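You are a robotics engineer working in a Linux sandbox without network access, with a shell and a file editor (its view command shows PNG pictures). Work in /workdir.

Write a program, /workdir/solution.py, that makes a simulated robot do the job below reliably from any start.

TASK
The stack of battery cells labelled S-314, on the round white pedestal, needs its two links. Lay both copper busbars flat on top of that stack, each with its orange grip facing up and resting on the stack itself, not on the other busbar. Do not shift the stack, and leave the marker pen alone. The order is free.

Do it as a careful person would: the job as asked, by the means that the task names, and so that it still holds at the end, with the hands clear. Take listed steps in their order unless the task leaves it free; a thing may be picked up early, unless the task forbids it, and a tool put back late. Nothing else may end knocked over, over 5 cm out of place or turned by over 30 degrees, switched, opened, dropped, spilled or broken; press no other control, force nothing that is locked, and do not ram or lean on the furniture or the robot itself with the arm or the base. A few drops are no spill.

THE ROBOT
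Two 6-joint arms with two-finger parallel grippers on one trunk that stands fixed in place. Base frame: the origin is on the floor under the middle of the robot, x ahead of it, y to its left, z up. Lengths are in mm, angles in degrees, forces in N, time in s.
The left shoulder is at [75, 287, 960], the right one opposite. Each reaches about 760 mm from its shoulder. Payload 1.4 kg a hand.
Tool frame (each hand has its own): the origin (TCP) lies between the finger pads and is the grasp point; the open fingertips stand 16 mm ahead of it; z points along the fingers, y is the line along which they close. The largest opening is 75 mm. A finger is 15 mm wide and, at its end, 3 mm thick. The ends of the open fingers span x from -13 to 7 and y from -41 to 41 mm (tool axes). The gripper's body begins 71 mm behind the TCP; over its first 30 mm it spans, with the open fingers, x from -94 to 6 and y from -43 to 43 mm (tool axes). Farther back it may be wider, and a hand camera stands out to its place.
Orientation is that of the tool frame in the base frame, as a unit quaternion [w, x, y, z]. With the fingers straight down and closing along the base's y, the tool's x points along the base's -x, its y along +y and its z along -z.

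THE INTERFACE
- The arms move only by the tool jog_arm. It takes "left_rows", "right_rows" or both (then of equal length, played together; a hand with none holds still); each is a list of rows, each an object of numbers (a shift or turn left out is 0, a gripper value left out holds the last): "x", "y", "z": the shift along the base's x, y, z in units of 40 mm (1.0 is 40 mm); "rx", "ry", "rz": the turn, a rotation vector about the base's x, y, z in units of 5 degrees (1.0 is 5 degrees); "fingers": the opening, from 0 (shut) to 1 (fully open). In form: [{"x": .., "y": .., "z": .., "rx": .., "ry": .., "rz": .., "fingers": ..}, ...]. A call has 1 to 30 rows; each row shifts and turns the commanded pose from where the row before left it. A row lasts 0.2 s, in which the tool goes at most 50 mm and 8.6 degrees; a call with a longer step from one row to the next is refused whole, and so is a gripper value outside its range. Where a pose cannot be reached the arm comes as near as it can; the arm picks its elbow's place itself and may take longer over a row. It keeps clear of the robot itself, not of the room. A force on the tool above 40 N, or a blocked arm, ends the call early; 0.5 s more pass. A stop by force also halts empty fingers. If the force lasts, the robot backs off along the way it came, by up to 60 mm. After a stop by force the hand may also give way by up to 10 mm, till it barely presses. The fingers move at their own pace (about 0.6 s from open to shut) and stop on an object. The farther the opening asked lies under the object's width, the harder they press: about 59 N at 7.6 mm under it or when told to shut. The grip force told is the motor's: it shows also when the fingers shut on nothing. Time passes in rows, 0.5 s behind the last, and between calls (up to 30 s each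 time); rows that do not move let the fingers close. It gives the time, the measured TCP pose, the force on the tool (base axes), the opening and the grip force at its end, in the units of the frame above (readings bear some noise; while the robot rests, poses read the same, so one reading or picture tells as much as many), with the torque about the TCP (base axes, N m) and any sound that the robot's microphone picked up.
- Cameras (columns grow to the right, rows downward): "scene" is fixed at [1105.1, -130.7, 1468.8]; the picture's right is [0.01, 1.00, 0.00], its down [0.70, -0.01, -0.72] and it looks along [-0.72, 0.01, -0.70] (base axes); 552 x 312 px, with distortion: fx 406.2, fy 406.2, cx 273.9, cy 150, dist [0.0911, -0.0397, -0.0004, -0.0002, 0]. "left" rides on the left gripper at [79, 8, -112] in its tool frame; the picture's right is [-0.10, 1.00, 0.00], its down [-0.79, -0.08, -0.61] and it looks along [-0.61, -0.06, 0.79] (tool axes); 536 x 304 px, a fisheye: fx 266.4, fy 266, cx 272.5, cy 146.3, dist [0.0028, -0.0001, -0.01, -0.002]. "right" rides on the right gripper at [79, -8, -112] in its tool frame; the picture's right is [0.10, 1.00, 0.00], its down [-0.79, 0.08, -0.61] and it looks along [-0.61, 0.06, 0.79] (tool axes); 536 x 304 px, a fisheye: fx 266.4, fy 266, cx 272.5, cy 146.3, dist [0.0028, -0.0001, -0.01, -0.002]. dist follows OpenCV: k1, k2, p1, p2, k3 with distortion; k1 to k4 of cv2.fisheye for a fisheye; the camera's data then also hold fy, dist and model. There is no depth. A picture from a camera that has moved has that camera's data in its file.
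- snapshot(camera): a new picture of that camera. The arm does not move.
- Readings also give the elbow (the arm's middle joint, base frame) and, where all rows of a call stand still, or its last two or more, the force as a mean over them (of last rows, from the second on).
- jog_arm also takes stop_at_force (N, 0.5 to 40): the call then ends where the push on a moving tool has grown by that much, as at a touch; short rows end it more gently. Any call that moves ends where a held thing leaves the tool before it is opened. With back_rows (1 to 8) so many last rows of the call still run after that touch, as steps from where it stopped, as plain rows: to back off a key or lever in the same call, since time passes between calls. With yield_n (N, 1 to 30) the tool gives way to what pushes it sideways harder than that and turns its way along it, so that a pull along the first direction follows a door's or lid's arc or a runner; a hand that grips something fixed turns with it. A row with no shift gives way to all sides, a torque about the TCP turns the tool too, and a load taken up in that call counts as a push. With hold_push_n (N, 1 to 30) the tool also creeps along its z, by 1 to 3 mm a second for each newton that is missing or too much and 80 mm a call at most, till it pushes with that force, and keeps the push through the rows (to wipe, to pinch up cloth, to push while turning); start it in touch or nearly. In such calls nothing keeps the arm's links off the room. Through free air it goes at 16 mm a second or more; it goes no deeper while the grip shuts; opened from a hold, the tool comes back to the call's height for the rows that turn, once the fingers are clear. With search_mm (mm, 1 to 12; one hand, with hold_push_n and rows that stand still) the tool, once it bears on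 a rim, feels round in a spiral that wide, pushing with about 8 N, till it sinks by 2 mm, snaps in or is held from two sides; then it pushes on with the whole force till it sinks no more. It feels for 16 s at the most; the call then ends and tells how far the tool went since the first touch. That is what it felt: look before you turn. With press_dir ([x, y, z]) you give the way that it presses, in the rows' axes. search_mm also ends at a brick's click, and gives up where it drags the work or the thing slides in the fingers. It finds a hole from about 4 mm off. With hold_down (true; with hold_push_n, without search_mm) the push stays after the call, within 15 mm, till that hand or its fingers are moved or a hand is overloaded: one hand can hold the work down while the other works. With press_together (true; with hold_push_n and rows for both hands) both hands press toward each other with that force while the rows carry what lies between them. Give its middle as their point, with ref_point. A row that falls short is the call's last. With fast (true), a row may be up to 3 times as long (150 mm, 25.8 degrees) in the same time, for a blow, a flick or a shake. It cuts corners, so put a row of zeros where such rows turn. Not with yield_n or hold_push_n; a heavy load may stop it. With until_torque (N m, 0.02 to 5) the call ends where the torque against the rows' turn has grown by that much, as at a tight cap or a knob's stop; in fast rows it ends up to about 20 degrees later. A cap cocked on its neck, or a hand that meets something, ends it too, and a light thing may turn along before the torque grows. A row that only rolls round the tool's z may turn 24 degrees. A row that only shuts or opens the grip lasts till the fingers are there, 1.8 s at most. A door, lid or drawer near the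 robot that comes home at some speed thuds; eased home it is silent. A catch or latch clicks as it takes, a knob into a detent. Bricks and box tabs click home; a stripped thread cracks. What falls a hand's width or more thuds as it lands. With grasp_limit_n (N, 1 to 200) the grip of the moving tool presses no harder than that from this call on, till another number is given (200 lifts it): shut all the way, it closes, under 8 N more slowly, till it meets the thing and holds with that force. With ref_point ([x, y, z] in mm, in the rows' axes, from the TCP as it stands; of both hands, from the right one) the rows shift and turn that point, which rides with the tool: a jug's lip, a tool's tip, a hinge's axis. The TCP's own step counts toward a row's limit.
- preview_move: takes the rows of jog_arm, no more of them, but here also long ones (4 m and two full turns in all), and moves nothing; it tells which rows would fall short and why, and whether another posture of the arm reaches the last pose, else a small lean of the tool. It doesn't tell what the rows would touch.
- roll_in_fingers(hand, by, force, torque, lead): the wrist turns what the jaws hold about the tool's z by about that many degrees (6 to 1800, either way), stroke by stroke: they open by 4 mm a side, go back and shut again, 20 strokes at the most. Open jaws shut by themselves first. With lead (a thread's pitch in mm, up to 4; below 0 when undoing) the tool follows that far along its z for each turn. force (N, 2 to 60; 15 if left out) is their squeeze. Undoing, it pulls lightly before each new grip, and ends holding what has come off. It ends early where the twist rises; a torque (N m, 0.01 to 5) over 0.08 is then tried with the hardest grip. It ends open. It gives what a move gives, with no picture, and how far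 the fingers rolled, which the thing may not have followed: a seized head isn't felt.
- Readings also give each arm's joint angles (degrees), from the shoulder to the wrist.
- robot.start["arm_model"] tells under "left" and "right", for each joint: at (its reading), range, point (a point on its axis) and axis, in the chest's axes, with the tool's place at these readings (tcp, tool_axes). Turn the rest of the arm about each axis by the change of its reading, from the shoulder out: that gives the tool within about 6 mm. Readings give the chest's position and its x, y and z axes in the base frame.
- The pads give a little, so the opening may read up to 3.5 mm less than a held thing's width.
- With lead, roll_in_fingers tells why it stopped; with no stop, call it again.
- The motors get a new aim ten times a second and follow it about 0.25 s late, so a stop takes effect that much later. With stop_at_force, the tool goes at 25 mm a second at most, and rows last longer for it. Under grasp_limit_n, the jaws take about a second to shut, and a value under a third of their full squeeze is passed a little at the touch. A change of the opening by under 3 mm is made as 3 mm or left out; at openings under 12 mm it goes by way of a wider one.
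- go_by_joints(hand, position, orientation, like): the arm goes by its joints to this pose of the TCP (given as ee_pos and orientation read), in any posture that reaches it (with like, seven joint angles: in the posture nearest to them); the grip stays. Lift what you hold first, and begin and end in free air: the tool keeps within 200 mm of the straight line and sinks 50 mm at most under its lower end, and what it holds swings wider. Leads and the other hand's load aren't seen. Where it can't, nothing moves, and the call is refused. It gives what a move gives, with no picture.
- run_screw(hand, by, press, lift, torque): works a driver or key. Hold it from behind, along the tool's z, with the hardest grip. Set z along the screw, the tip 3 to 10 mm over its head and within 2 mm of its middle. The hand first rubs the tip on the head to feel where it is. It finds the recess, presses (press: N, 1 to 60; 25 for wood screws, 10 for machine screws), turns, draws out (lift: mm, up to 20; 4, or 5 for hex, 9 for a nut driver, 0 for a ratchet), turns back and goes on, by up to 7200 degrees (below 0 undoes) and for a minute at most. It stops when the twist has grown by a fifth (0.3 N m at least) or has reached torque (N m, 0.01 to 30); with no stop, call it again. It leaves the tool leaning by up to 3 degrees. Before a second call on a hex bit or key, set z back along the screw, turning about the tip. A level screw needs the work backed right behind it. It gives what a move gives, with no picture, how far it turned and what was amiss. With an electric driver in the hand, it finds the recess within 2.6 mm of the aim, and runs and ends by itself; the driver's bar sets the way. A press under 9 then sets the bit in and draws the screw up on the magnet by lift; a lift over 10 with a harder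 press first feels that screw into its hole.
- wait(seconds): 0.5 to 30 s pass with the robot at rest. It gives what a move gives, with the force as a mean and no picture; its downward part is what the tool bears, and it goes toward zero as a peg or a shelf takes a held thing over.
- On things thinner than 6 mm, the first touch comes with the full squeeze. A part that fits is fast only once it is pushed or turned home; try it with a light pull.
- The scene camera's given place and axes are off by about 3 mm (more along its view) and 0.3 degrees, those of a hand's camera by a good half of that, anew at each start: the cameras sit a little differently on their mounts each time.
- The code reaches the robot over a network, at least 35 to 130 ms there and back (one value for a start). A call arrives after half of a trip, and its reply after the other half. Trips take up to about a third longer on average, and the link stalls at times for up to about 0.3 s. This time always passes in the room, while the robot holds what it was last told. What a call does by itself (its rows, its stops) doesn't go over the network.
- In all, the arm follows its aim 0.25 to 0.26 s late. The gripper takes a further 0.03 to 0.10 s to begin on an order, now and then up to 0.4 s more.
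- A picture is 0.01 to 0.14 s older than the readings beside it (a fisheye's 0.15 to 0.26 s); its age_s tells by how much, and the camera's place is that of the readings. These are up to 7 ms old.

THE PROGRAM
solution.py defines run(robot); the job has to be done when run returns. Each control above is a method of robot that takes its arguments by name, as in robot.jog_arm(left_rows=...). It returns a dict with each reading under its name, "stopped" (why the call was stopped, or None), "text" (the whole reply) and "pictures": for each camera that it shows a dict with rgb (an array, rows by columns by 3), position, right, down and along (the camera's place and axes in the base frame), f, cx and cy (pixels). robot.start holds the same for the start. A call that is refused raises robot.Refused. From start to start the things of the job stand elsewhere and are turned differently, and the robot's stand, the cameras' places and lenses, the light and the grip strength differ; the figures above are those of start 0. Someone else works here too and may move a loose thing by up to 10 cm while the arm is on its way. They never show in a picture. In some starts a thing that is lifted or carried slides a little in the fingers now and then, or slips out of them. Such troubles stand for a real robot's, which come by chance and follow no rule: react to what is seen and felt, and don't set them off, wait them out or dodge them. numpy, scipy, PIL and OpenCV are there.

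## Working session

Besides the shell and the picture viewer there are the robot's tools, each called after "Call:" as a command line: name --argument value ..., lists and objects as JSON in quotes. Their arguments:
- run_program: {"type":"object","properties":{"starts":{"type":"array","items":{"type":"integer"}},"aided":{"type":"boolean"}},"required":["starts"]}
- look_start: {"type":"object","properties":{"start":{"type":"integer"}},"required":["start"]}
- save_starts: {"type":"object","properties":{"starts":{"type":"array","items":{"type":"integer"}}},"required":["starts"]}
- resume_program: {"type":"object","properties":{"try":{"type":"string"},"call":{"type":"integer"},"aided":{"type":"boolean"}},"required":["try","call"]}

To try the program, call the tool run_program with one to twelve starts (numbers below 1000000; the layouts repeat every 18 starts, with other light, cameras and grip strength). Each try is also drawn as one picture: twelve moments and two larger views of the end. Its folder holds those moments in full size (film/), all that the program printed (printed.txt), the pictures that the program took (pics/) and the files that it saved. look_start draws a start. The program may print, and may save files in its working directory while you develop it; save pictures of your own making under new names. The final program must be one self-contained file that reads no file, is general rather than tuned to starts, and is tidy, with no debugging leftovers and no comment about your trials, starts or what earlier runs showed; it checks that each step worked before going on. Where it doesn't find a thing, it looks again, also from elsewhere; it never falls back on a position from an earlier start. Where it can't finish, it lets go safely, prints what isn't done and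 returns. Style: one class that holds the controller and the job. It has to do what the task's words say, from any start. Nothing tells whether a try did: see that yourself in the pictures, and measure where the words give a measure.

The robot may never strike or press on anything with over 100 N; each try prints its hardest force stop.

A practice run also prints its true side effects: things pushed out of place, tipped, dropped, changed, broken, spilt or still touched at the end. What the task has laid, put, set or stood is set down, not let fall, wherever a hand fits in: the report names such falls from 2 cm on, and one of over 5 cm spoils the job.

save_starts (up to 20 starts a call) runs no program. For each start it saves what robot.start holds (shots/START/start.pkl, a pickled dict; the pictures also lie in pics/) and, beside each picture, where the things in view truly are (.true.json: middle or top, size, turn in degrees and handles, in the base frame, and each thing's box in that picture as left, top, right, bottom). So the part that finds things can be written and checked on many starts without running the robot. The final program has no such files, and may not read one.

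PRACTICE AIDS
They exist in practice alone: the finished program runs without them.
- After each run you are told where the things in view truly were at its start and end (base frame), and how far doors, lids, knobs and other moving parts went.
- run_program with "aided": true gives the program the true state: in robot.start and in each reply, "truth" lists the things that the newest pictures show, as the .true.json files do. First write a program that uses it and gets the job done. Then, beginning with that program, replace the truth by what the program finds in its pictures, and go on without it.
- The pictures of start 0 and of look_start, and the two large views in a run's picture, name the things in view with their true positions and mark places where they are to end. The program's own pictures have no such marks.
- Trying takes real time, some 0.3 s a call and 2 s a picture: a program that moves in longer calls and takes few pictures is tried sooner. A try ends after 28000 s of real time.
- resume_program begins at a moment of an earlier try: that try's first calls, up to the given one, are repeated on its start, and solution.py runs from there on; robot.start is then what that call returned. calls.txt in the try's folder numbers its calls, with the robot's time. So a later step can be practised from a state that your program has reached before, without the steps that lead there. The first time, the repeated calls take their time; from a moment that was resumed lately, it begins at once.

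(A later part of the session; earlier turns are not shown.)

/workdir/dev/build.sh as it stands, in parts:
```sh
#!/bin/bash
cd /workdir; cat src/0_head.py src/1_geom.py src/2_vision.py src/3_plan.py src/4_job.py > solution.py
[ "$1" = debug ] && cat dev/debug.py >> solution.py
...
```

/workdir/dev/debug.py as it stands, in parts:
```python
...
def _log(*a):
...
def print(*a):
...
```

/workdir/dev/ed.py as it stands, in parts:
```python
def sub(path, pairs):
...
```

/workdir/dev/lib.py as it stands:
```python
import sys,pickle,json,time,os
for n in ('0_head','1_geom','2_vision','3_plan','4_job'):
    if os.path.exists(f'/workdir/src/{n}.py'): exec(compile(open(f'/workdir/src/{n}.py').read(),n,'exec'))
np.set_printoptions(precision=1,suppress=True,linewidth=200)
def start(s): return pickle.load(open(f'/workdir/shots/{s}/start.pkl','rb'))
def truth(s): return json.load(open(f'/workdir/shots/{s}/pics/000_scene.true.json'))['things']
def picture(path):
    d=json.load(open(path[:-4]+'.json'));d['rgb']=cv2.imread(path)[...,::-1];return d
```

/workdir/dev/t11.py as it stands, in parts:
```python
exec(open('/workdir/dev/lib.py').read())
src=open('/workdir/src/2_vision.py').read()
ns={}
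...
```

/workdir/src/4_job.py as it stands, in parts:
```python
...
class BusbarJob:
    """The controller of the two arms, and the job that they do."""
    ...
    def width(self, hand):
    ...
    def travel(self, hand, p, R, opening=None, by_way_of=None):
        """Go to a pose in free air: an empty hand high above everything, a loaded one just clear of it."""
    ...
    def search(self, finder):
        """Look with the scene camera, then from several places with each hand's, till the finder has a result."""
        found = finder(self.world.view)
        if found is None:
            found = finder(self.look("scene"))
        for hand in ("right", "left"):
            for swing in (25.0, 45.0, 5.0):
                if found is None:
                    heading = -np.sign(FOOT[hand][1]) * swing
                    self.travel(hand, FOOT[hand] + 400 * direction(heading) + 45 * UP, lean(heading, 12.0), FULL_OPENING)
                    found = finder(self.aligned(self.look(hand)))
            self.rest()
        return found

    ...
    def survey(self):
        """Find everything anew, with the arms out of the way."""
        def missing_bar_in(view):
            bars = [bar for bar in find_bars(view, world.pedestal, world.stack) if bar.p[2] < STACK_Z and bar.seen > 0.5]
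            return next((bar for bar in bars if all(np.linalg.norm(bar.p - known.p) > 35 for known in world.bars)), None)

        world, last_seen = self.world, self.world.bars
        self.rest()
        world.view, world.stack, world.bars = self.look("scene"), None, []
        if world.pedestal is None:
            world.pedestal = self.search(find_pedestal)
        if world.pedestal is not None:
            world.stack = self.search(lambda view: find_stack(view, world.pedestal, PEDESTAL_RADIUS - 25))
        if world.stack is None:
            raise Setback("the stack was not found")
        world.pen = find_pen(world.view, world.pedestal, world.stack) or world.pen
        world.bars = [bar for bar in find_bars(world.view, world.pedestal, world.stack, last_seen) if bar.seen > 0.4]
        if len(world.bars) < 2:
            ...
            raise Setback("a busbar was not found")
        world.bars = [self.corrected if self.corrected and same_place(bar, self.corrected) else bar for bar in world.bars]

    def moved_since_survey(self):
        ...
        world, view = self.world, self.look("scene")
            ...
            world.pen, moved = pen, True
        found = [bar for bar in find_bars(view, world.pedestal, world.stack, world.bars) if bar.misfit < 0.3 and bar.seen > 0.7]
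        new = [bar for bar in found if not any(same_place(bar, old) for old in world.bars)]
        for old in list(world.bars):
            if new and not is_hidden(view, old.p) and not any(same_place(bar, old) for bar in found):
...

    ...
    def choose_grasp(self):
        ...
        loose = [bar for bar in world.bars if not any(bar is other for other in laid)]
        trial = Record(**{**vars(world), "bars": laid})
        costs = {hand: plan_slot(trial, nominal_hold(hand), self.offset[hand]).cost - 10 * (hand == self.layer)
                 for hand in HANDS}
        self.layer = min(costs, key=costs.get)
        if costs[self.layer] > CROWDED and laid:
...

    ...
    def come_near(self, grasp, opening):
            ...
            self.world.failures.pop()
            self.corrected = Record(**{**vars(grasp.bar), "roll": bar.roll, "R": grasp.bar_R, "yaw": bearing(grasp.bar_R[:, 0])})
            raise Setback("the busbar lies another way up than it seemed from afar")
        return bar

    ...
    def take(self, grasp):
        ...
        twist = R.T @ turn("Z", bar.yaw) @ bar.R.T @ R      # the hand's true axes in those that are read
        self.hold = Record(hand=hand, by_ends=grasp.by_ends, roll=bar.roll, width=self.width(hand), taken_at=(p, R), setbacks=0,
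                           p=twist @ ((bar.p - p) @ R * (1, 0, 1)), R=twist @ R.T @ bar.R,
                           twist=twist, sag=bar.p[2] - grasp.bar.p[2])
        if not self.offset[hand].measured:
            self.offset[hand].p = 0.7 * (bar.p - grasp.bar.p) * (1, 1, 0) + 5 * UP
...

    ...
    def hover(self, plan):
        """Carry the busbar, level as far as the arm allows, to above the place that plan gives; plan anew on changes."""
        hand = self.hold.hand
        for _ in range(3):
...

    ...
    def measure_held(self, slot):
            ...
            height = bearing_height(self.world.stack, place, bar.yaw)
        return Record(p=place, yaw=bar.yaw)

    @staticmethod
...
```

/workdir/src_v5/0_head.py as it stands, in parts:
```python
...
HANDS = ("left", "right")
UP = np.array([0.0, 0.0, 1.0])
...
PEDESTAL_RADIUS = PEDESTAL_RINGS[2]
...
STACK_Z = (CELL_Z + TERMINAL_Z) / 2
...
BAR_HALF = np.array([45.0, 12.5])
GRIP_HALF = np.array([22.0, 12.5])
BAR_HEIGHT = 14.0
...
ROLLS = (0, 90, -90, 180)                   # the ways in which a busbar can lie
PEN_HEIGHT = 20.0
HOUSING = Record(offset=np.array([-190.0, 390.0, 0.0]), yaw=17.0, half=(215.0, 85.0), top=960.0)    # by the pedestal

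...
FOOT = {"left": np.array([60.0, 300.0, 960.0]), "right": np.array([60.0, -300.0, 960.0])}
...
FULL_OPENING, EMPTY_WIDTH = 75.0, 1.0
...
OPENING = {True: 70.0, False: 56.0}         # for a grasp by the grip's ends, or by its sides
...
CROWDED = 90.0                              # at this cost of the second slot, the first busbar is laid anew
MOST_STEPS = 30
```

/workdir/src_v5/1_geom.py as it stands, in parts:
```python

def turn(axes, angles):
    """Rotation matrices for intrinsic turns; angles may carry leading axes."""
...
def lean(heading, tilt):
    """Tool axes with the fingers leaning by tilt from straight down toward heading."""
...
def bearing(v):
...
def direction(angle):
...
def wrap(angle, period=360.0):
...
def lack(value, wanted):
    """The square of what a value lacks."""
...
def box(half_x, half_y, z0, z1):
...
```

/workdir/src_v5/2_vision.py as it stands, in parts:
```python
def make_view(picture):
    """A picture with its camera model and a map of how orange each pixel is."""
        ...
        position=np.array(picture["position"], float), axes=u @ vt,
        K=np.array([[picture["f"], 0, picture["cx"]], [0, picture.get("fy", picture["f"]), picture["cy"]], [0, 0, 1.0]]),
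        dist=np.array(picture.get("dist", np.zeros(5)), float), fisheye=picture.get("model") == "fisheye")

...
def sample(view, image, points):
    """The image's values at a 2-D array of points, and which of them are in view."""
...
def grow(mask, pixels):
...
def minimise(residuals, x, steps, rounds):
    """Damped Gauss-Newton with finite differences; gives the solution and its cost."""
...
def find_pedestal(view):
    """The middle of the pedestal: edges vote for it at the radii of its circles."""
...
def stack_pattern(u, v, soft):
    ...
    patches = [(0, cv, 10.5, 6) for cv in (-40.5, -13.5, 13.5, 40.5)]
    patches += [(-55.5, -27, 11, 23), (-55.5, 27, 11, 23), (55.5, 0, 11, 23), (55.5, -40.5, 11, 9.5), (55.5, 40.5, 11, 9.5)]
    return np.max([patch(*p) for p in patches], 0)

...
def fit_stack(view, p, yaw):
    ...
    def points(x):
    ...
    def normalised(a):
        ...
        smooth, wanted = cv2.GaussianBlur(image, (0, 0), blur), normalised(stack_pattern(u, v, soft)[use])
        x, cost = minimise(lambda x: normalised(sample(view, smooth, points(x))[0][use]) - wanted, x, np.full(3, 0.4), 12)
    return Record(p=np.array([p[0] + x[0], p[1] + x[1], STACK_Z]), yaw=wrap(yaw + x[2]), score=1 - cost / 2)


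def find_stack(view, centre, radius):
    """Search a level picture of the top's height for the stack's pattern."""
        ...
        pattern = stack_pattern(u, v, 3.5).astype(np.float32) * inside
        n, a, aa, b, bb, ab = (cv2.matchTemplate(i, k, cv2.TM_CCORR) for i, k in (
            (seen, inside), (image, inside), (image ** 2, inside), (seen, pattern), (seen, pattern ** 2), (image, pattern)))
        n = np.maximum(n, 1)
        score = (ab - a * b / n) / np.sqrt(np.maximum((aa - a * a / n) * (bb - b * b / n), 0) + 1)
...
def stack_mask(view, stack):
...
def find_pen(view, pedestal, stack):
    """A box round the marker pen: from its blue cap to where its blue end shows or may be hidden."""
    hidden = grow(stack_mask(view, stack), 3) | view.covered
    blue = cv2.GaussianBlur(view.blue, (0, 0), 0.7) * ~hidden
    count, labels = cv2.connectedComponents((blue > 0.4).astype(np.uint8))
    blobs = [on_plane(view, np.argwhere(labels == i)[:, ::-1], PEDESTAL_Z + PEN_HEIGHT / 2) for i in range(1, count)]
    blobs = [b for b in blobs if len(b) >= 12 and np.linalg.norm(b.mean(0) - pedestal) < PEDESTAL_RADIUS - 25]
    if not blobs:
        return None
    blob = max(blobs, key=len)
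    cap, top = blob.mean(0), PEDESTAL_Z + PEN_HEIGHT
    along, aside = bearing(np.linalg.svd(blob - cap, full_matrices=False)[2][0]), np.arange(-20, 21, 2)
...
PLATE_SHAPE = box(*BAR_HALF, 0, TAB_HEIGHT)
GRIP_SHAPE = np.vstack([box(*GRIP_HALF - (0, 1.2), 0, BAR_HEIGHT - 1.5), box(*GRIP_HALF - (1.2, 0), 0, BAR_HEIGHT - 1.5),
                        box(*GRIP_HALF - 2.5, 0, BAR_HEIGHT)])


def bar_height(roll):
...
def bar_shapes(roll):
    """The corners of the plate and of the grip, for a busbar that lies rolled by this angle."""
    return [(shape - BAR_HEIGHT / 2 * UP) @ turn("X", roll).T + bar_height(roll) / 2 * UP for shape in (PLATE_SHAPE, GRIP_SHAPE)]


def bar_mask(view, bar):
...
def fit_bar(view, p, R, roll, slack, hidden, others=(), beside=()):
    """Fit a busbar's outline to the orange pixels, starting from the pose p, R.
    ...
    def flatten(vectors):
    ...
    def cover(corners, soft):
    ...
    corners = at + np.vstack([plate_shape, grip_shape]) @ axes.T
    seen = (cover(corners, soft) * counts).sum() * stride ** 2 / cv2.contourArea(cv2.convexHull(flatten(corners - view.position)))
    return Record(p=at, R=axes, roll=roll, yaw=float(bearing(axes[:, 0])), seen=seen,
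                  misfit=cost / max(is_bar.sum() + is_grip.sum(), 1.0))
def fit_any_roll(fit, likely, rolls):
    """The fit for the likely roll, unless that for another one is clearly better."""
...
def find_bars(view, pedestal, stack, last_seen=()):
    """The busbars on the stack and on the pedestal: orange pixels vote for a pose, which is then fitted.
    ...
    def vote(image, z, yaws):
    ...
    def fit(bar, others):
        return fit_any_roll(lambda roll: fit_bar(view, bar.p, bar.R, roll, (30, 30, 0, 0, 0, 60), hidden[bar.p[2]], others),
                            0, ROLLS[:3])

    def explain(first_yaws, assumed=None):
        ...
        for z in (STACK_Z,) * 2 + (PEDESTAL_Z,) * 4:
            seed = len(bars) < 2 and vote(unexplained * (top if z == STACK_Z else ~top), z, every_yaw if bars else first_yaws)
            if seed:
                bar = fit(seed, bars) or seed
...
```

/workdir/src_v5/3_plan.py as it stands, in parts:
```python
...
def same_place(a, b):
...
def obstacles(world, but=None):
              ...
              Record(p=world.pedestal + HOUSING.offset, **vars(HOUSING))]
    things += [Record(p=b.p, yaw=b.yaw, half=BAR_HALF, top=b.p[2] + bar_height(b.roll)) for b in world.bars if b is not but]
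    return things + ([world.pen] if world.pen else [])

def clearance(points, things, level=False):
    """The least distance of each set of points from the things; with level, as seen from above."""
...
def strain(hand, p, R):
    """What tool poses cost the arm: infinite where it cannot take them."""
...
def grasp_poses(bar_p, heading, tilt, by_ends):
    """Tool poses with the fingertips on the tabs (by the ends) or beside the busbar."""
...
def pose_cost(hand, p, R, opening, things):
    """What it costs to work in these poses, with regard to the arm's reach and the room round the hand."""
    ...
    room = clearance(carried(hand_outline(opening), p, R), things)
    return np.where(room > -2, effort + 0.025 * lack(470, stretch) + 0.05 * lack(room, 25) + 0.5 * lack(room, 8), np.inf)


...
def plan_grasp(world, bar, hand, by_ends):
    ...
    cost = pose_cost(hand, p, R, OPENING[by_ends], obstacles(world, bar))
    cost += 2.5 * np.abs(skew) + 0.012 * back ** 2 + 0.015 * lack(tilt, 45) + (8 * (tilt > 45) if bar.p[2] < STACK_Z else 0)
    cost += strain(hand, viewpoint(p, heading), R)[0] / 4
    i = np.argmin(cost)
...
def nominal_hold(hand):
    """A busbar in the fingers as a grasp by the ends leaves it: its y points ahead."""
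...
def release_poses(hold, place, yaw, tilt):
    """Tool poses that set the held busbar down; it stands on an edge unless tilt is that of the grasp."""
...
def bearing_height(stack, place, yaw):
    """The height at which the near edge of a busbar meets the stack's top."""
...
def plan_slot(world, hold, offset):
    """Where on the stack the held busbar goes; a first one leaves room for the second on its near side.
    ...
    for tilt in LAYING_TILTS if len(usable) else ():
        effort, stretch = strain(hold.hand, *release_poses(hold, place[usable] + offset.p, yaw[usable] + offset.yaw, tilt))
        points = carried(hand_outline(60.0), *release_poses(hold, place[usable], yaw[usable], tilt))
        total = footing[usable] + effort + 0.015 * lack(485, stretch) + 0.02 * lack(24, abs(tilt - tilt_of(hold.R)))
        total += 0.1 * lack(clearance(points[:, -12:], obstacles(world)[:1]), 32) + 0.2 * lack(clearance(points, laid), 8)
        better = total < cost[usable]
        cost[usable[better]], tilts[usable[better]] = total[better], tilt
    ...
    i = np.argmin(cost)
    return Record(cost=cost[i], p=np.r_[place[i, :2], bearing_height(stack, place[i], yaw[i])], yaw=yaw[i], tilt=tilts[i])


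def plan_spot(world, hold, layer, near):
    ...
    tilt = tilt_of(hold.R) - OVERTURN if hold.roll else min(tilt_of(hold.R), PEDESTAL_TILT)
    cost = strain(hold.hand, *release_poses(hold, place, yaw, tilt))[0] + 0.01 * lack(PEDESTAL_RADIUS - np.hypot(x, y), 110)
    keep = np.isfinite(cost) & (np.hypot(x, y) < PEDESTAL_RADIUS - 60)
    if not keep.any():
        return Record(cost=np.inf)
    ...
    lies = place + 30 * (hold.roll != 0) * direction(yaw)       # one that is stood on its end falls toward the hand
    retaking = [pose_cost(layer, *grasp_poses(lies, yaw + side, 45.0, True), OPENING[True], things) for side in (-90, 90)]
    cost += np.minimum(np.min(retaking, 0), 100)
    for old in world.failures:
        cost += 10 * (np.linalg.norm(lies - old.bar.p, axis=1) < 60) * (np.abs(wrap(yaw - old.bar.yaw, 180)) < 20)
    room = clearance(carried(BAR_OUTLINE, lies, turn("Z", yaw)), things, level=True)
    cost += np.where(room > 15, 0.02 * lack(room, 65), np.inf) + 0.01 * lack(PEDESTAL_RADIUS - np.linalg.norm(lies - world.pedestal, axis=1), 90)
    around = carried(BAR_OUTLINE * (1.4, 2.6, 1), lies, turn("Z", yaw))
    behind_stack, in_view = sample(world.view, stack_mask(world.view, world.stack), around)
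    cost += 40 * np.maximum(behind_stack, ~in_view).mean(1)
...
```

```bash
cd /workdir && cp -r src src_v6 && cat > /tmp/e1.py <<'E'
exec(open('/workdir/dev/ed.py').read())
sub('src/2_vision.py',[
('''        K=np.array([[picture["f"], 0, picture["cx"]], [0, picture.get("fy", picture["f"]), picture["cy"]], [0, 0, 1.0]]),
''','''        K=np.array([[fx, 0, picture["cx"]], [0, fy, picture["cy"]], [0, 0, 1.0]]),
'''),
('''    return Record(
        rgb=rgb''','''    fx, fy = picture["f"], picture.get("fy", picture["f"])
    return Record(
        rgb=rgb'''),
('''    patches += [(-55.5, -27, 11, 23), (-55.5, 27, 11, 23), (55.5, 0, 11, 23), (55.5, -40.5, 11, 9.5), (55.5, 40.5, 11, 9.5)]
''','''    patches += [(-55.5, -27, 11, 23), (-55.5, 27, 11, 23)]
    patches += [(55.5, -40.5, 11, 9.5), (55.5, 0, 11, 23), (55.5, 40.5, 11, 9.5)]
'''),
('''        x, cost = minimise(lambda x: normalised(sample(view, smooth, points(x))[0][use]) - wanted, x, np.full(3, 0.4), 12)
''','''        x, cost = minimise(lambda x: normalised(sample(view, smooth, points(x))[0][use]) - wanted,
                           x, np.full(3, 0.4), 12)
'''),
('''        n, a, aa, b, bb, ab = (cv2.matchTemplate(i, k, cv2.TM_CCORR) for i, k in (
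            (seen, inside), (image, inside), (image ** 2, inside), (seen, pattern), (seen, pattern ** 2), (image, pattern)))
''','''        n, a, aa = (cv2.matchTemplate(part, inside, cv2.TM_CCORR) for part in (seen, image, image ** 2))
        b, bb = (cv2.matchTemplate(seen, part, cv2.TM_CCORR) for part in (pattern, pattern ** 2))
        ab = cv2.matchTemplate(image, pattern, cv2.TM_CCORR)
'''),
('''GRIP_SHAPE = np.vstack([box(*GRIP_HALF - (0, 1.2), 0, BAR_HEIGHT - 1.5), box(*GRIP_HALF - (1.2, 0), 0, BAR_HEIGHT - 1.5),
''','''GRIP_SHAPE = np.vstack([box(*GRIP_HALF - (0, 1.2), 0, BAR_HEIGHT - 1.5),
                        box(*GRIP_HALF - (1.2, 0), 0, BAR_HEIGHT - 1.5),
'''),
('''    return [(shape - BAR_HEIGHT / 2 * UP) @ turn("X", roll).T + bar_height(roll) / 2 * UP for shape in (PLATE_SHAPE, GRIP_SHAPE)]
''','''    return [(shape - BAR_HEIGHT / 2 * UP) @ turn("X", roll).T + bar_height(roll) / 2 * UP
            for shape in (PLATE_SHAPE, GRIP_SHAPE)]
'''),
('''    seen = (cover(corners, soft) * counts).sum() * stride ** 2 / cv2.contourArea(cv2.convexHull(flatten(corners - view.position)))
''','''    area = cv2.contourArea(cv2.convexHull(flatten(corners - view.position)))
    seen = (cover(corners, soft) * counts).sum() * stride ** 2 / max(area, 1.0)
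'''),
('''        return fit_any_roll(lambda roll: fit_bar(view, bar.p, bar.R, roll, (30, 30, 0, 0, 0, 60), hidden[bar.p[2]], others),
                            0, ROLLS[:3])
''','''        slack, unseen = (30, 30, 0, 0, 0, 60), hidden[bar.p[2]]
        return fit_any_roll(lambda roll: fit_bar(view, bar.p, bar.R, roll, slack, unseen, others), 0, ROLLS[:3])
'''),
('''            seed = len(bars) < 2 and vote(unexplained * (top if z == STACK_Z else ~top), z, every_yaw if bars else first_yaws)
''','''            part = top if z == STACK_Z else ~top
            seed = len(bars) < 2 and vote(unexplained * part, z, every_yaw if bars else first_yaws)
'''),
])
sub('src/3_plan.py',[
('''    things += [Record(p=b.p, yaw=b.yaw, half=BAR_HALF, top=b.p[2] + bar_height(b.roll)) for b in world.bars if b is not but]
''','''    things += [Record(p=bar.p, yaw=bar.yaw, half=BAR_HALF, top=bar.p[2] + bar_height(bar.roll))
               for bar in world.bars if bar is not but]
'''),
('''    return np.where(room > -2, effort + 0.025 * lack(470, stretch) + 0.05 * lack(room, 25) + 0.5 * lack(room, 8), np.inf)
''','''    cost = effort + 0.025 * lack(470, stretch) + 0.05 * lack(room, 25) + 0.5 * lack(room, 8)
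    return np.where(room > -2, cost, np.inf)
'''),
('''    cost += 2.5 * np.abs(skew) + 0.012 * back ** 2 + 0.015 * lack(tilt, 45) + (8 * (tilt > 45) if bar.p[2] < STACK_Z else 0)
''','''    cost += 2.5 * np.abs(skew) + 0.012 * back ** 2 + 0.015 * lack(tilt, 45) + 8 * (tilt > 45) * (bar.p[2] < STACK_Z)
'''),
('''        effort, stretch = strain(hold.hand, *release_poses(hold, place[usable] + offset.p, yaw[usable] + offset.yaw, tilt))
''','''        readings = release_poses(hold, place[usable] + offset.p, yaw[usable] + offset.yaw, tilt)
        effort, stretch = strain(hold.hand, *readings)
'''),
('''        total += 0.1 * lack(clearance(points[:, -12:], obstacles(world)[:1]), 32) + 0.2 * lack(clearance(points, laid), 8)
''','''        camera_room = clearance(points[:, -12:], obstacles(world)[:1])
        total += 0.1 * lack(camera_room, 32) + 0.2 * lack(clearance(points, laid), 8)
'''),
('''    return Record(cost=cost[i], p=np.r_[place[i, :2], bearing_height(stack, place[i], yaw[i])], yaw=yaw[i], tilt=tilts[i])
''','''    height = bearing_height(stack, place[i], yaw[i])
    return Record(cost=cost[i], p=np.r_[place[i, :2], height], yaw=yaw[i], tilt=tilts[i])
'''),
('''    cost = strain(hold.hand, *release_poses(hold, place, yaw, tilt))[0] + 0.01 * lack(PEDESTAL_RADIUS - np.hypot(x, y), 110)
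''','''    cost = strain(hold.hand, *release_poses(hold, place, yaw, tilt))[0]
    cost += 0.01 * lack(PEDESTAL_RADIUS - np.hypot(x, y), 110)
'''),
('''    retaking = [pose_cost(layer, *grasp_poses(lies, yaw + side, 45.0, True), OPENING[True], things) for side in (-90, 90)]
''','''    retaking = [pose_cost(layer, *grasp_poses(lies, yaw + side, 45.0, True), OPENING[True], things)
                for side in (-90, 90)]
'''),
('''    cost += np.where(room > 15, 0.02 * lack(room, 65), np.inf) + 0.01 * lack(PEDESTAL_RADIUS - np.linalg.norm(lies - world.pedestal, axis=1), 90)
''','''    cost += np.where(room > 15, 0.02 * lack(room, 65), np.inf)
    cost += 0.01 * lack(PEDESTAL_RADIUS - np.linalg.norm(lies - world.pedestal, axis=1), 90)
'''),
])
sub('src/4_job.py',[
('''                    self.travel(hand, FOOT[hand] + 400 * direction(heading) + 45 * UP, lean(heading, 12.0), FULL_OPENING)
''','''                    lookout = FOOT[hand] + 400 * direction(heading) + 45 * UP
                    self.travel(hand, lookout, lean(heading, 12.0), FULL_OPENING)
'''),
('''            bars = [bar for bar in find_bars(view, world.pedestal, world.stack) if bar.p[2] < STACK_Z and bar.seen > 0.5]
            return next((bar for bar in bars if all(np.linalg.norm(bar.p - known.p) > 35 for known in world.bars)), None)
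''','''            return next((bar for bar in find_bars(view, world.pedestal, world.stack)
                         if bar.p[2] < STACK_Z and bar.seen > 0.5
                         and all(np.linalg.norm(bar.p - known.p) > 35 for known in world.bars)), None)
'''),
('''        world.bars = [self.corrected if self.corrected and same_place(bar, self.corrected) else bar for bar in world.bars]
''','''        if self.corrected:
            world.bars = [self.corrected if same_place(bar, self.corrected) else bar for bar in world.bars]
'''),
('''        found = [bar for bar in find_bars(view, world.pedestal, world.stack, world.bars) if bar.misfit < 0.3 and bar.seen > 0.7]
''','''        found = [bar for bar in find_bars(view, world.pedestal, world.stack, world.bars)
                 if bar.misfit < 0.3 and bar.seen > 0.7]
'''),
('''            self.corrected = Record(**{**vars(grasp.bar), "roll": bar.roll, "R": grasp.bar_R, "yaw": bearing(grasp.bar_R[:, 0])})
''','''            self.corrected = changed(grasp.bar, roll=bar.roll, R=grasp.bar_R, yaw=bearing(grasp.bar_R[:, 0]))
'''),
('''        trial = Record(**{**vars(world), "bars": laid})
        costs = {hand: plan_slot(trial, nominal_hold(hand), self.offset[hand]).cost - 10 * (hand == self.layer)
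                 for hand in HANDS}
''','''        costs = {hand: plan_slot(changed(world, bars=laid), nominal_hold(hand), self.offset[hand]).cost
                 - 10 * (hand == self.layer) for hand in HANDS}
'''),
('''        self.hold = Record(hand=hand, by_ends=grasp.by_ends, roll=bar.roll, width=self.width(hand), taken_at=(p, R), setbacks=0,
                           p=twist @ ((bar.p - p) @ R * (1, 0, 1)), R=twist @ R.T @ bar.R,
                           twist=twist, sag=bar.p[2] - grasp.bar.p[2])
''','''        self.hold = Record(hand=hand, by_ends=grasp.by_ends, roll=bar.roll, width=self.width(hand),
                           p=twist @ ((bar.p - p) @ R * (1, 0, 1)), R=twist @ R.T @ bar.R,
                           twist=twist, sag=bar.p[2] - grasp.bar.p[2], taken_at=(p, R), setbacks=0)
'''),
('''        """Carry the busbar, level as far as the arm allows, to above the place that plan gives; plan anew on changes."""
''','''        """Carry the busbar, level where the arm allows, to above the place that plan gives; plan anew on changes."""
'''),
])
sub('src/1_geom.py',[
('''def turn(axes, angles):''','''def changed(record, **values):
    return Record(**{**vars(record), **values})


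def turn(axes, angles):'''),
])
sub('src/0_head.py',[("MOST_STEPS = 30","MOST_STEPS = 40")])
E
python3 /tmp/e1.py && dev/build.sh && awk 'length>120{print FILENAME":"FNR": "length": "$0}' src/*.py; cat dev/t2.py | head -20; cat dev/stage_flip.py dev/stage_repick.py
```

```text
1352 solution.py
exec(open('/workdir/dev/lib.py').read())
for s in range(int(sys.argv[1]),int(sys.argv[2])):
    v=make_view(start(s)['pictures']['scene']);T=truth(s)
    t=[x for x in T if 'stack' in x['name']]
    t0=time.time();ped=find_pedestal(v);st=find_stack(v,ped,330) if ped is not None else None
    if st is None: print(s,'NO STACK',ped,t);continue
    t=t[0];pen=find_pen(v,ped,st);t1=time.time()
    bars=find_bars(v,ped,st)
    e=st.p[:2]-t['centre'][:2]
    vis=in_picture(v,project(v,st.p+box(45,45,0,14)),2).mean()
    o=f'{s} st {e} {wrap(st.yaw-t["yaw"]):.1f} {st.score:.2f} vis {vis:.2f} pen {pen is not None} n={len(bars)}'
    bad=len(bars)!=2 or st.score<.85 or vis<1 or pen is None
    for b in T:
        if 'bus' in b['name'] and bars:
            f=min(bars,key=lambda f:np.linalg.norm(f.p[:2]-b['centre'][:2]));d=f.p[:2]-b['centre'][:2]-e;dy=wrap(f.yaw-b["yaw"],180)
            o+=f' | {d} {f.p[2]:.0f} {dy:.1f} r{f.roll} {f.misfit:.2f} {f.seen:.2f}'
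            bad|=np.linalg.norm(d)>6 or abs(dy)>3 or f.misfit>.17 or f.roll
    if bad or len(sys.argv)>3: print(o,f'{t1-t0:.1f} {time.time()-t1:.1f}')

def run(robot):
    global locate_bar
    job = BusbarJob(robot); job.survey(); w = job.world
    job.choose_grasp()
    gs = []
    for b in w.bars:
        b.roll = 180
        gs += [plan_grasp(w, b, h, False) for h in HANDS]
        b.roll = 0
    job.take(min(gs, key=lambda g: g.cost))
    real = locate_bar
    locate_bar = lambda v, p, R, roll, *a: real(v, p, R, 0, *a)
    job.hold.roll = 180
    job.set_aside()
    locate_bar = real
    job.rest()
    _log('STAGED', _truth(job))
    job.work()


def run(robot):
    job = BusbarJob(robot)
    lay, done = job.lay, []
    def staged():
        lay()
        done.append(1)
        if len(done) in (1, 3):
            job.before_fall = list(job.world.bars)
            print('STAGED as fallen')
    job.lay = staged
    job.work()
```

```bash
cd /workdir && ls shots | sort -n | tr '\n' ' ' | cut -c1-900; df -h . | tail -1
```

```text
0 1 2 3 4 5 6 7 8 9 10 11 12 13 14 15 16 17 18 19 20 21 22 23 24 25 26 27 28 29 30 31 32 33 34 35 36 37 38 39 40 41 42 43 44 45 46 47 48 49 50 51 52 53 54 55 56 57 58 59 60 61 62 63 64 65 66 67 68 69 70 71 72 73 74 75 76 77 78 79 80 81 82 83 84 85 86 87 88 89 90 91 92 93 94 95 96 97 98 99 100 101 102 103 104 105 106 107 108 109 110 111 112 113 114 115 
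/dev/vda        252G  3.7G   78G   5% /
```

Call:
save_starts --starts '[5000,5001,5002,5003,5004,5005,5006,5007,5008,5009,5010,5011,5012,5013,5014,5015,5016,5017,5018,5019]'

```text
shots/5000: start.pkl, pics/000_scene.true.json, pics/000_right.true.json, pics/000_left.true.json
shots/5001: start.pkl, pics/000_scene.true.json, pics/000_right.true.json, pics/000_left.true.json
shots/5002: start.pkl, pics/000_scene.true.json, pics/000_right.true.json, pics/000_left.true.json
shots/5003: start.pkl, pics/000_scene.true.json, pics/000_right.true.json, pics/000_left.true.json
shots/5004: start.pkl, pics/000_scene.true.json, pics/000_right.true.json, pics/000_left.true.json
shots/5005: start.pkl, pics/000_scene.true.json, pics/000_right.true.json, pics/000_left.true.json
shots/5006: start.pkl, pics/000_scene.true.json, pics/000_right.true.json, pics/000_left.true.json
shots/5007: start.pkl, pics/000_scene.true.json, pics/000_right.true.json, pics/000_left.true.json
shots/5008: start.pkl, pics/000_scene.true.json, pics/000_right.true.json, pics/000_left.true.json
shots/5009: start.pkl, pics/000_scene.true.json, pics/000_right.true.json, pics/000_left.true.json
shots/5010: start.pkl, pics/000_scene.true.json, pics/000_right.true.json, pics/000_left.true.json
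shots/5011: start.pkl, pics/000_scene.true.json, pics/000_right.true.json, pics/000_left.true.json
shots/5012: start.pkl, pics/000_scene.true.json, pics/000_right.true.json, pics/000_left.true.json
shots/5013: start.pkl, pics/000_scene.true.json, pics/000_right.true.json, pics/000_left.true.json
shots/5014: start.pkl, pics/000_scene.true.json, pics/000_right.true.json, pics/000_left.true.json
shots/5015: start.pkl, pics/000_scene.true.json, pics/000_right.true.json, pics/000_left.true.json
shots/5016: start.pkl, pics/000_scene.true.json, pics/000_right.true.json, pics/000_left.true.json
shots/5017: start.pkl, pics/000_scene.true.json, pics/000_right.true.json, pics/000_left.true.json
shots/5018: start.pkl, pics/000_scene.true.json, pics/000_right.true.json, pics/000_left.true.json
shots/5019: start.pkl, pics/000_scene.true.json, pics/000_right.true.json, pics/000_left.true.json
```

Call:
save_starts --starts '[5020,5021,5022,5023,5024,5025,5026,5027,5028,5029,5030,5031,5032,5033,5034,5035,5036,5037,5038,5039]'

```text
shots/5020: start.pkl, pics/000_scene.true.json, pics/000_right.true.json, pics/000_left.true.json
shots/5021: start.pkl, pics/000_scene.true.json, pics/000_right.true.json, pics/000_left.true.json
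shots/5022: start.pkl, pics/000_scene.true.json, pics/000_right.true.json, pics/000_left.true.json
shots/5023: start.pkl, pics/000_scene.true.json, pics/000_right.true.json, pics/000_left.true.json
shots/5024: start.pkl, pics/000_scene.true.json, pics/000_right.true.json, pics/000_left.true.json
shots/5025: start.pkl, pics/000_scene.true.json, pics/000_right.true.json, pics/000_left.true.json
shots/5026: start.pkl, pics/000_scene.true.json, pics/000_right.true.json, pics/000_left.true.json
shots/5027: start.pkl, pics/000_scene.true.json, pics/000_right.true.json, pics/000_left.true.json
shots/5028: start.pkl, pics/000_scene.true.json, pics/000_right.true.json, pics/000_left.true.json
shots/5029: start.pkl, pics/000_scene.true.json, pics/000_right.true.json, pics/000_left.true.json
shots/5030: start.pkl, pics/000_scene.true.json, pics/000_right.true.json, pics/000_left.true.json
shots/5031: start.pkl, pics/000_scene.true.json, pics/000_right.true.json, pics/000_left.true.json
shots/5032: start.pkl, pics/000_scene.true.json, pics/000_right.true.json, pics/000_left.true.json
shots/5033: start.pkl, pics/000_scene.true.json, pics/000_right.true.json, pics/000_left.true.json
shots/5034: start.pkl, pics/000_scene.true.json, pics/000_right.true.json, pics/000_left.true.json
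shots/5035: start.pkl, pics/000_scene.true.json, pics/000_right.true.json, pics/000_left.true.json
shots/5036: start.pkl, pics/000_scene.true.json, pics/000_right.true.json, pics/000_left.true.json
shots/5037: start.pkl, pics/000_scene.true.json, pics/000_right.true.json, pics/000_left.true.json
shots/5038: start.pkl, pics/000_scene.true.json, pics/000_right.true.json, pics/000_left.true.json
shots/5039: start.pkl, pics/000_scene.true.json, pics/000_right.true.json, pics/000_left.true.json
```

Call:
save_starts --starts '[5040,5041,5042,5043,5044,5045,5046,5047,5048,5049,5050,5051,5052,5053,5054,5055,5056,5057,5058,5059]'

```text
shots/5040: start.pkl, pics/000_scene.true.json, pics/000_right.true.json, pics/000_left.true.json
shots/5041: start.pkl, pics/000_scene.true.json, pics/000_right.true.json, pics/000_left.true.json
shots/5042: start.pkl, pics/000_scene.true.json, pics/000_right.true.json, pics/000_left.true.json
shots/5043: start.pkl, pics/000_scene.true.json, pics/000_right.true.json, pics/000_left.true.json
shots/5044: start.pkl, pics/000_scene.true.json, pics/000_right.true.json, pics/000_left.true.json
shots/5045: start.pkl, pics/000_scene.true.json, pics/000_right.true.json, pics/000_left.true.json
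shots/5046: start.pkl, pics/000_scene.true.json, pics/000_right.true.json, pics/000_left.true.json
shots/5047: start.pkl, pics/000_scene.true.json, pics/000_right.true.json, pics/000_left.true.json
shots/5048: start.pkl, pics/000_scene.true.json, pics/000_right.true.json, pics/000_left.true.json
shots/5049: start.pkl, pics/000_scene.true.json, pics/000_right.true.json, pics/000_left.true.json
shots/5050: start.pkl, pics/000_scene.true.json, pics/000_right.true.json, pics/000_left.true.json
shots/5051: start.pkl, pics/000_scene.true.json, pics/000_right.true.json, pics/000_left.true.json
shots/5052: start.pkl, pics/000_scene.true.json, pics/000_right.true.json, pics/000_left.true.json
shots/5053: start.pkl, pics/000_scene.true.json, pics/000_right.true.json, pics/000_left.true.json
shots/5054: start.pkl, pics/000_scene.true.json, pics/000_right.true.json, pics/000_left.true.json
shots/5055: start.pkl, pics/000_scene.true.json, pics/000_right.true.json, pics/000_left.true.json
shots/5056: start.pkl, pics/000_scene.true.json, pics/000_right.true.json, pics/000_left.true.json
shots/5057: start.pkl, pics/000_scene.true.json, pics/000_right.true.json, pics/000_left.true.json
shots/5058: start.pkl, pics/000_scene.true.json, pics/000_right.true.json, pics/000_left.true.json
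shots/5059: start.pkl, pics/000_scene.true.json, pics/000_right.true.json, pics/000_left.true.json
```

Call:
save_starts --starts '[5060,5061,5062,5063,5064,5065,5066,5067,5068,5069,5070,5071,5072,5073,5074,5075,5076,5077,5078,5079]'

```text
shots/5060: start.pkl, pics/000_scene.true.json, pics/000_right.true.json, pics/000_left.true.json
shots/5061: start.pkl, pics/000_scene.true.json, pics/000_right.true.json, pics/000_left.true.json
shots/5062: start.pkl, pics/000_scene.true.json, pics/000_right.true.json, pics/000_left.true.json
shots/5063: start.pkl, pics/000_scene.true.json, pics/000_right.true.json, pics/000_left.true.json
shots/5064: start.pkl, pics/000_scene.true.json, pics/000_right.true.json, pics/000_left.true.json
shots/5065: start.pkl, pics/000_scene.true.json, pics/000_right.true.json, pics/000_left.true.json
shots/5066: start.pkl, pics/000_scene.true.json, pics/000_right.true.json, pics/000_left.true.json
shots/5067: start.pkl, pics/000_scene.true.json, pics/000_right.true.json, pics/000_left.true.json
shots/5068: start.pkl, pics/000_scene.true.json, pics/000_right.true.json, pics/000_left.true.json
shots/5069: start.pkl, pics/000_scene.true.json, pics/000_right.true.json, pics/000_left.true.json
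shots/5070: start.pkl, pics/000_scene.true.json, pics/000_right.true.json, pics/000_left.true.json
shots/5071: start.pkl, pics/000_scene.true.json, pics/000_right.true.json, pics/000_left.true.json
shots/5072: start.pkl, pics/000_scene.true.json, pics/000_right.true.json, pics/000_left.true.json
shots/5073: start.pkl, pics/000_scene.true.json, pics/000_right.true.json, pics/000_left.true.json
shots/5074: start.pkl, pics/000_scene.true.json, pics/000_right.true.json, pics/000_left.true.json
shots/5075: start.pkl, pics/000_scene.true.json, pics/000_right.true.json, pics/000_left.true.json
shots/5076: start.pkl, pics/000_scene.true.json, pics/000_right.true.json, pics/000_left.true.json
shots/5077: start.pkl, pics/000_scene.true.json, pics/000_right.true.json, pics/000_left.true.json
shots/5078: start.pkl, pics/000_scene.true.json, pics/000_right.true.json, pics/000_left.true.json
shots/5079: start.pkl, pics/000_scene.true.json, pics/000_right.true.json, pics/000_left.true.json
```

```bash
cd /workdir && (python3 dev/t2.py 5000 5040 > /tmp/a0.txt 2>&1 & python3 dev/t2.py 5040 5080 > /tmp/a1.txt 2>&1; wait); cat /tmp/a0.txt /tmp/a1.txt | cut -c1-220
```

```text
5026 st [3.2 4.1] -0.3 0.97 vis 1.00 pen False n=2 | [-1.8  1.1] 770 -0.2 r0 0.07 1.10 | [-0.9  1.6] 770 0.1 r0 0.07 1.02 0.3 0.1
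5034 st [ 5.3 -2. ] -0.1 0.94 vis 1.00 pen True n=2 | [0.4 0.4] 770 3.6 r0 0.09 0.76 | [-1.2  0. ] 770 1.4 r0 0.08 1.02 0.3 0.1
5038 st [4.8 7.2] 0.1 0.94 vis 1.00 pen False n=2 | [-0.9  0. ] 770 -1.2 r0 0.08 1.07 | [-1.6  2.9] 770 -1.6 r0 0.08 1.15 0.3 0.1
5048 st [-0.4 -6.4] 0.0 0.96 vis 1.00 pen False n=2 | [-1.5  0.9] 770 -1.0 r0 0.08 1.03 | [-2.1  0.4] 770 0.5 r0 0.10 1.04 0.3 0.1
5049 st [-1.4 -0.7] -0.0 0.95 vis 1.00 pen False n=2 | [-1.4  0.9] 770 -0.3 r0 0.06 1.09 | [-1.4  1.8] 770 -0.9 r0 0.07 1.16 0.4 0.1
5056 st [ 0.3 -7.9] 0.0 0.95 vis 1.00 pen False n=2 | [-2.  1.] 770 -0.8 r0 0.07 1.08 | [-2.   2.1] 770 -0.5 r0 0.08 1.02 0.3 0.1
5067 st [ 0.8 -4.1] 0.3 0.93 vis 1.00 pen False n=2 | [-2.1 -2.2] 770 -1.0 r0 0.08 1.10 | [-1.6 -2.8] 770 -0.5 r0 0.09 1.18 0.3 0.1
5068 st [-5.7 -3.9] 0.1 0.96 vis 1.00 pen False n=2 | [-0.1  1.9] 770 -0.9 r0 0.06 1.17 | [-0.7  3.1] 770 -0.3 r0 0.08 1.16 0.3 0.1
```

```bash
cd /workdir && python3 dev/mont.py 2 1 shots/5026/pics/000_scene.png shots/5038/pics/000_scene.png shots/5048/pics/000_scene.png shots/5049/pics/000_scene.png shots/5056/pics/000_scene.png shots/5067/pics/000_scene.png && ls -la m0.png
```

```text
-rw-r--r-- 1 agent agent 1487231 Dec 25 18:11 m0.png
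```

View /workdir/m0.png

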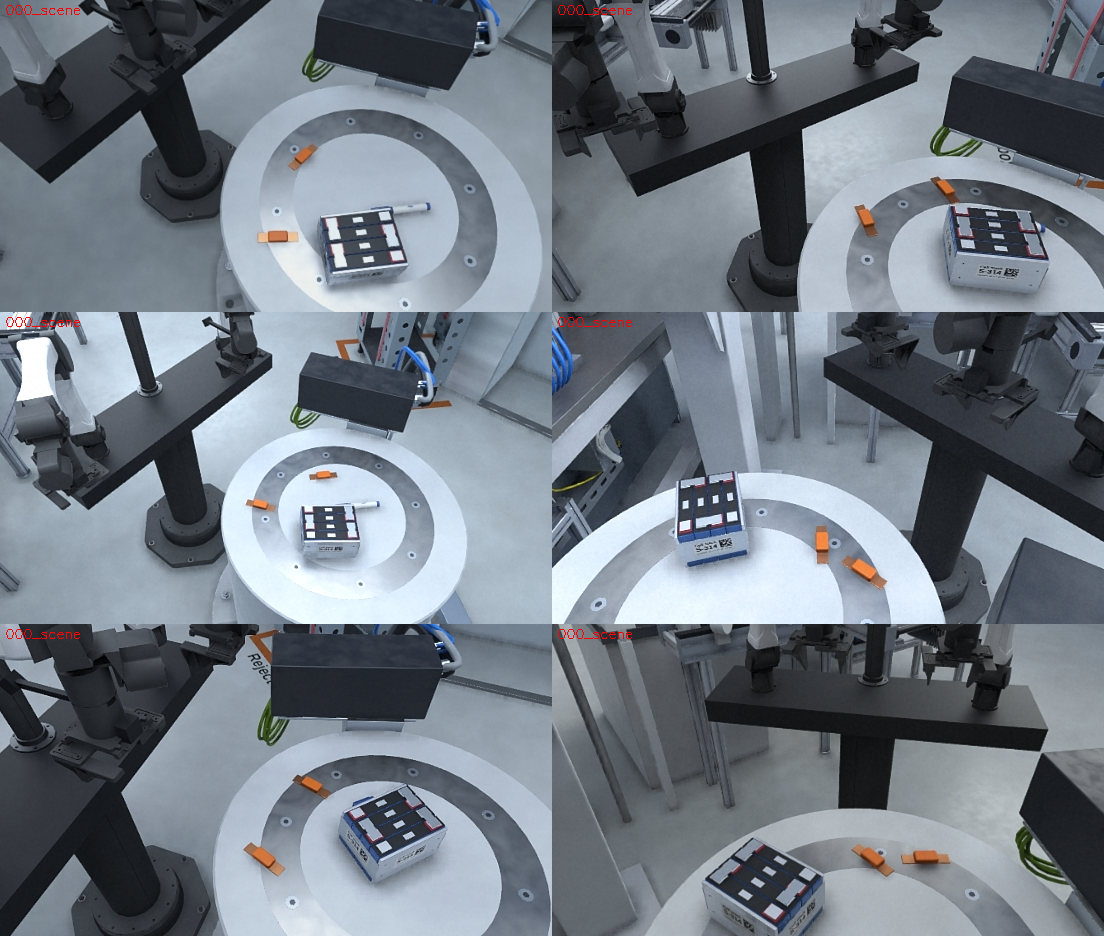

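```bash
cd /workdir && cat > dev/t13.py <<'E'
exec(open('/workdir/dev/lib.py').read())
import glob
src=open('/workdir/src/2_vision.py').read()
exec(src.replace("    cap, top = blob.mean(0)","    global AREA; AREA=len(blob)*(np.linalg.norm(blob.mean(0)-view.position)/view.K[0,0])**2\n    cap, top = blob.mean(0)"))
out={}
for d in glob.glob('/workdir/shots/*'):
    s=int(d.split('/')[-1]); v=make_view(start(s)['pictures']['scene']); ped=find_pedestal(v); st=find_stack(v,ped,330)
    pen=find_pen(v,ped,st)
    out.setdefault(s%18,[]).append((s,None if pen is None else (pen.cap-st.p)[:2],pen and pen.yaw,pen and pen.half[0],AREA))
for k in sorted(out):
    good=[o for o in out[k] if o[1] is not None]; med=np.median([o[1] for o in good],0)
    print(k,med,' '.join(f"{o[0]}:None" if o[1] is None else f"{o[4]:.0f}"+(f"(s{o[0]} d{np.linalg.norm(o[1]-med):.0f} y{wrap(o[2]+135):.0f} h{o[3]:.0f})" if np.linalg.norm(o[1]-med)>10 or abs(wrap(o[2]+135,180))>12 else '') for o in out[k]))
E
python3 dev/t13.py
```

```text
0 [-131.5  166.4] 541 734 694 648 557 742 699 789 701 712 772 862
1 [ -8.4 324. ] 1029 1009 729 804 844 598 841 837 852 997 930 649
2 [-54.3 161.5] 812 762 820 865 824 807 796 98(s5060 d116 y56 h70) 182(s5024 d113 y51 h70) 891 664 94(s92 d112 y57 h70)
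3 [-118.   291.8] 885 829 943 694 776 878 886 620 894 880 885 873
4 [  2.6 119.4] 493 808 165(s112 d14 y85 h70) 126(s94 d106 y73 h115) 314(s5062 d9 y105 h70) 876 5026:None 699 887 737 471(s40 d6 y152 h115)
5 [-16.  133.9] 829 721 879 826 984 610 562 881 863 393 850
6 [-77.5  77.4] 42:None 94(s5064 d103 y89 h70) 450 719 60(s5028 d106 y81 h70) 453 646 83(s24 d104 y90 h70) 795 699 114:None
7 [-26.3 287.5] 927 653 1131 729 956 990 787 119(s115 d17 y-106 h115) 397(s43 d14 y-155 h70) 869 983
8 [-21.4 116.8] 781 5048:None 816 617 785 819 795 686 878 648
9 [ 39.8 293.8] 747 924 762 5067:None 1122 1054 5049:None 1089 1003 1054
10 [ 69.6 241.6] 433 46(s5014 d12 y-109 h115) 658(s5050 d13 y178 h70) 5068:None 803 100:None 121(s10 d9 y-110 h115) 884(s5032 d14 y178 h70) 524 44(s82 d11 y-117 h115)
11 [-92.7 173.2] 653 713 747 782 732 780 767 596 772 703
12 [-37.5 186.3] 768 888 855 984 791 831 854 730 799 940
13 [-144.   95.] 743 565 787 151(s49 d15 y73 h70) 689 719 797 655 677 757
14 [ 20.1 234.7] 926 1015 91(s68 d23 y86 h115) 915 14:None 895 968 923 840 729 1004
15 [-51.6 199.7] 821 857 840 802 831 826 795 736 963 859 868
16 [ 11.5 153.3] 84(s106 d7 y110 h115) 140(s5002 d105 y-179 h115) 62(s5074 d7 y79 h70) 830(s70 d104 y179 h70) 623(s5020 d102 y1 h115) 303(s52 d106 y175 h70) 90(s88 d6 y89 h70) 35(s16 d2 y64 h115) 5038:None 5056:None 140(s34 d6 y96 h70)
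17 [ -1.7 253. ] 892 485 902 1065 898 991 1018 613 989 973 1073
```

```bash
cd /workdir && cat > /tmp/e1.py <<'E'
exec(open('/workdir/dev/ed.py').read())
sub('src/2_vision.py',[
('''    hidden = grow(stack_mask(view, stack), 3) | view.covered
    blue =''','''    hidden = grow(stack_mask(view, stack), 7 if view.fisheye else 3) | view.covered
    blue ='''),
('''    blobs = [b for b in blobs if len(b) >= 12 and np.linalg.norm(b.mean(0) - pedestal) < PEDESTAL_RADIUS - 25]
''','''    blobs = [b for b in blobs if np.linalg.norm(b.mean(0) - pedestal) < PEDESTAL_RADIUS - 25
             and len(b) * (np.linalg.norm(b.mean(0) - view.position) / view.K[0, 0]) ** 2 > PEN_CAP_AREA / 2]
'''),
])
sub('src/0_head.py',[("PEN_HEIGHT = 20.0\n","PEN_HEIGHT, PEN_CAP_AREA = 20.0, 800.0\n")])
sub('src/4_job.py',[
('''        def missing_bar_in(view):''','''        def pen_in(view):
            return find_pen(view, world.pedestal, world.stack)

        def missing_bar_in(view):'''),
('''        world, last_seen = self.world, self.world.bars
''','''        world, last_seen, first = self.world, self.world.bars, self.world.stack is None
'''),
('''        world.pen = find_pen(world.view, world.pedestal, world.stack) or world.pen
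''','''        world.pen = (self.search(pen_in) if first else pen_in(world.view)) or world.pen
'''),
])
open('/workdir/dev/stage_pen.py','w').write('''

def run(robot):
    job = BusbarJob(robot); job.survey(); w = job.world
    def show(name, pen): _log(name, pen and f"cap {(pen.cap - w.stack.p)[:2]} yaw {wrap(pen.yaw + 135):.0f} half {pen.half[0]}")
    show('survey', w.pen)
    def finder(view):
        show('hand ' if view.fisheye else 'scene', find_pen(view, w.pedestal, w.stack))
        if view.fisheye: _log('     bars', [f"{(b.p - min(w.bars, key=lambda o: np.linalg.norm(o.p - b.p)).p)} m{b.misfit:.2f} s{b.seen:.2f} r{b.roll}" for b in find_bars(view, w.pedestal, w.stack)])
    job.search(finder)
''')
E
python3 /tmp/e1.py && dev/build.sh debug && cat dev/stage_pen.py >> solution.py
```

```text
1424 solution.py
```

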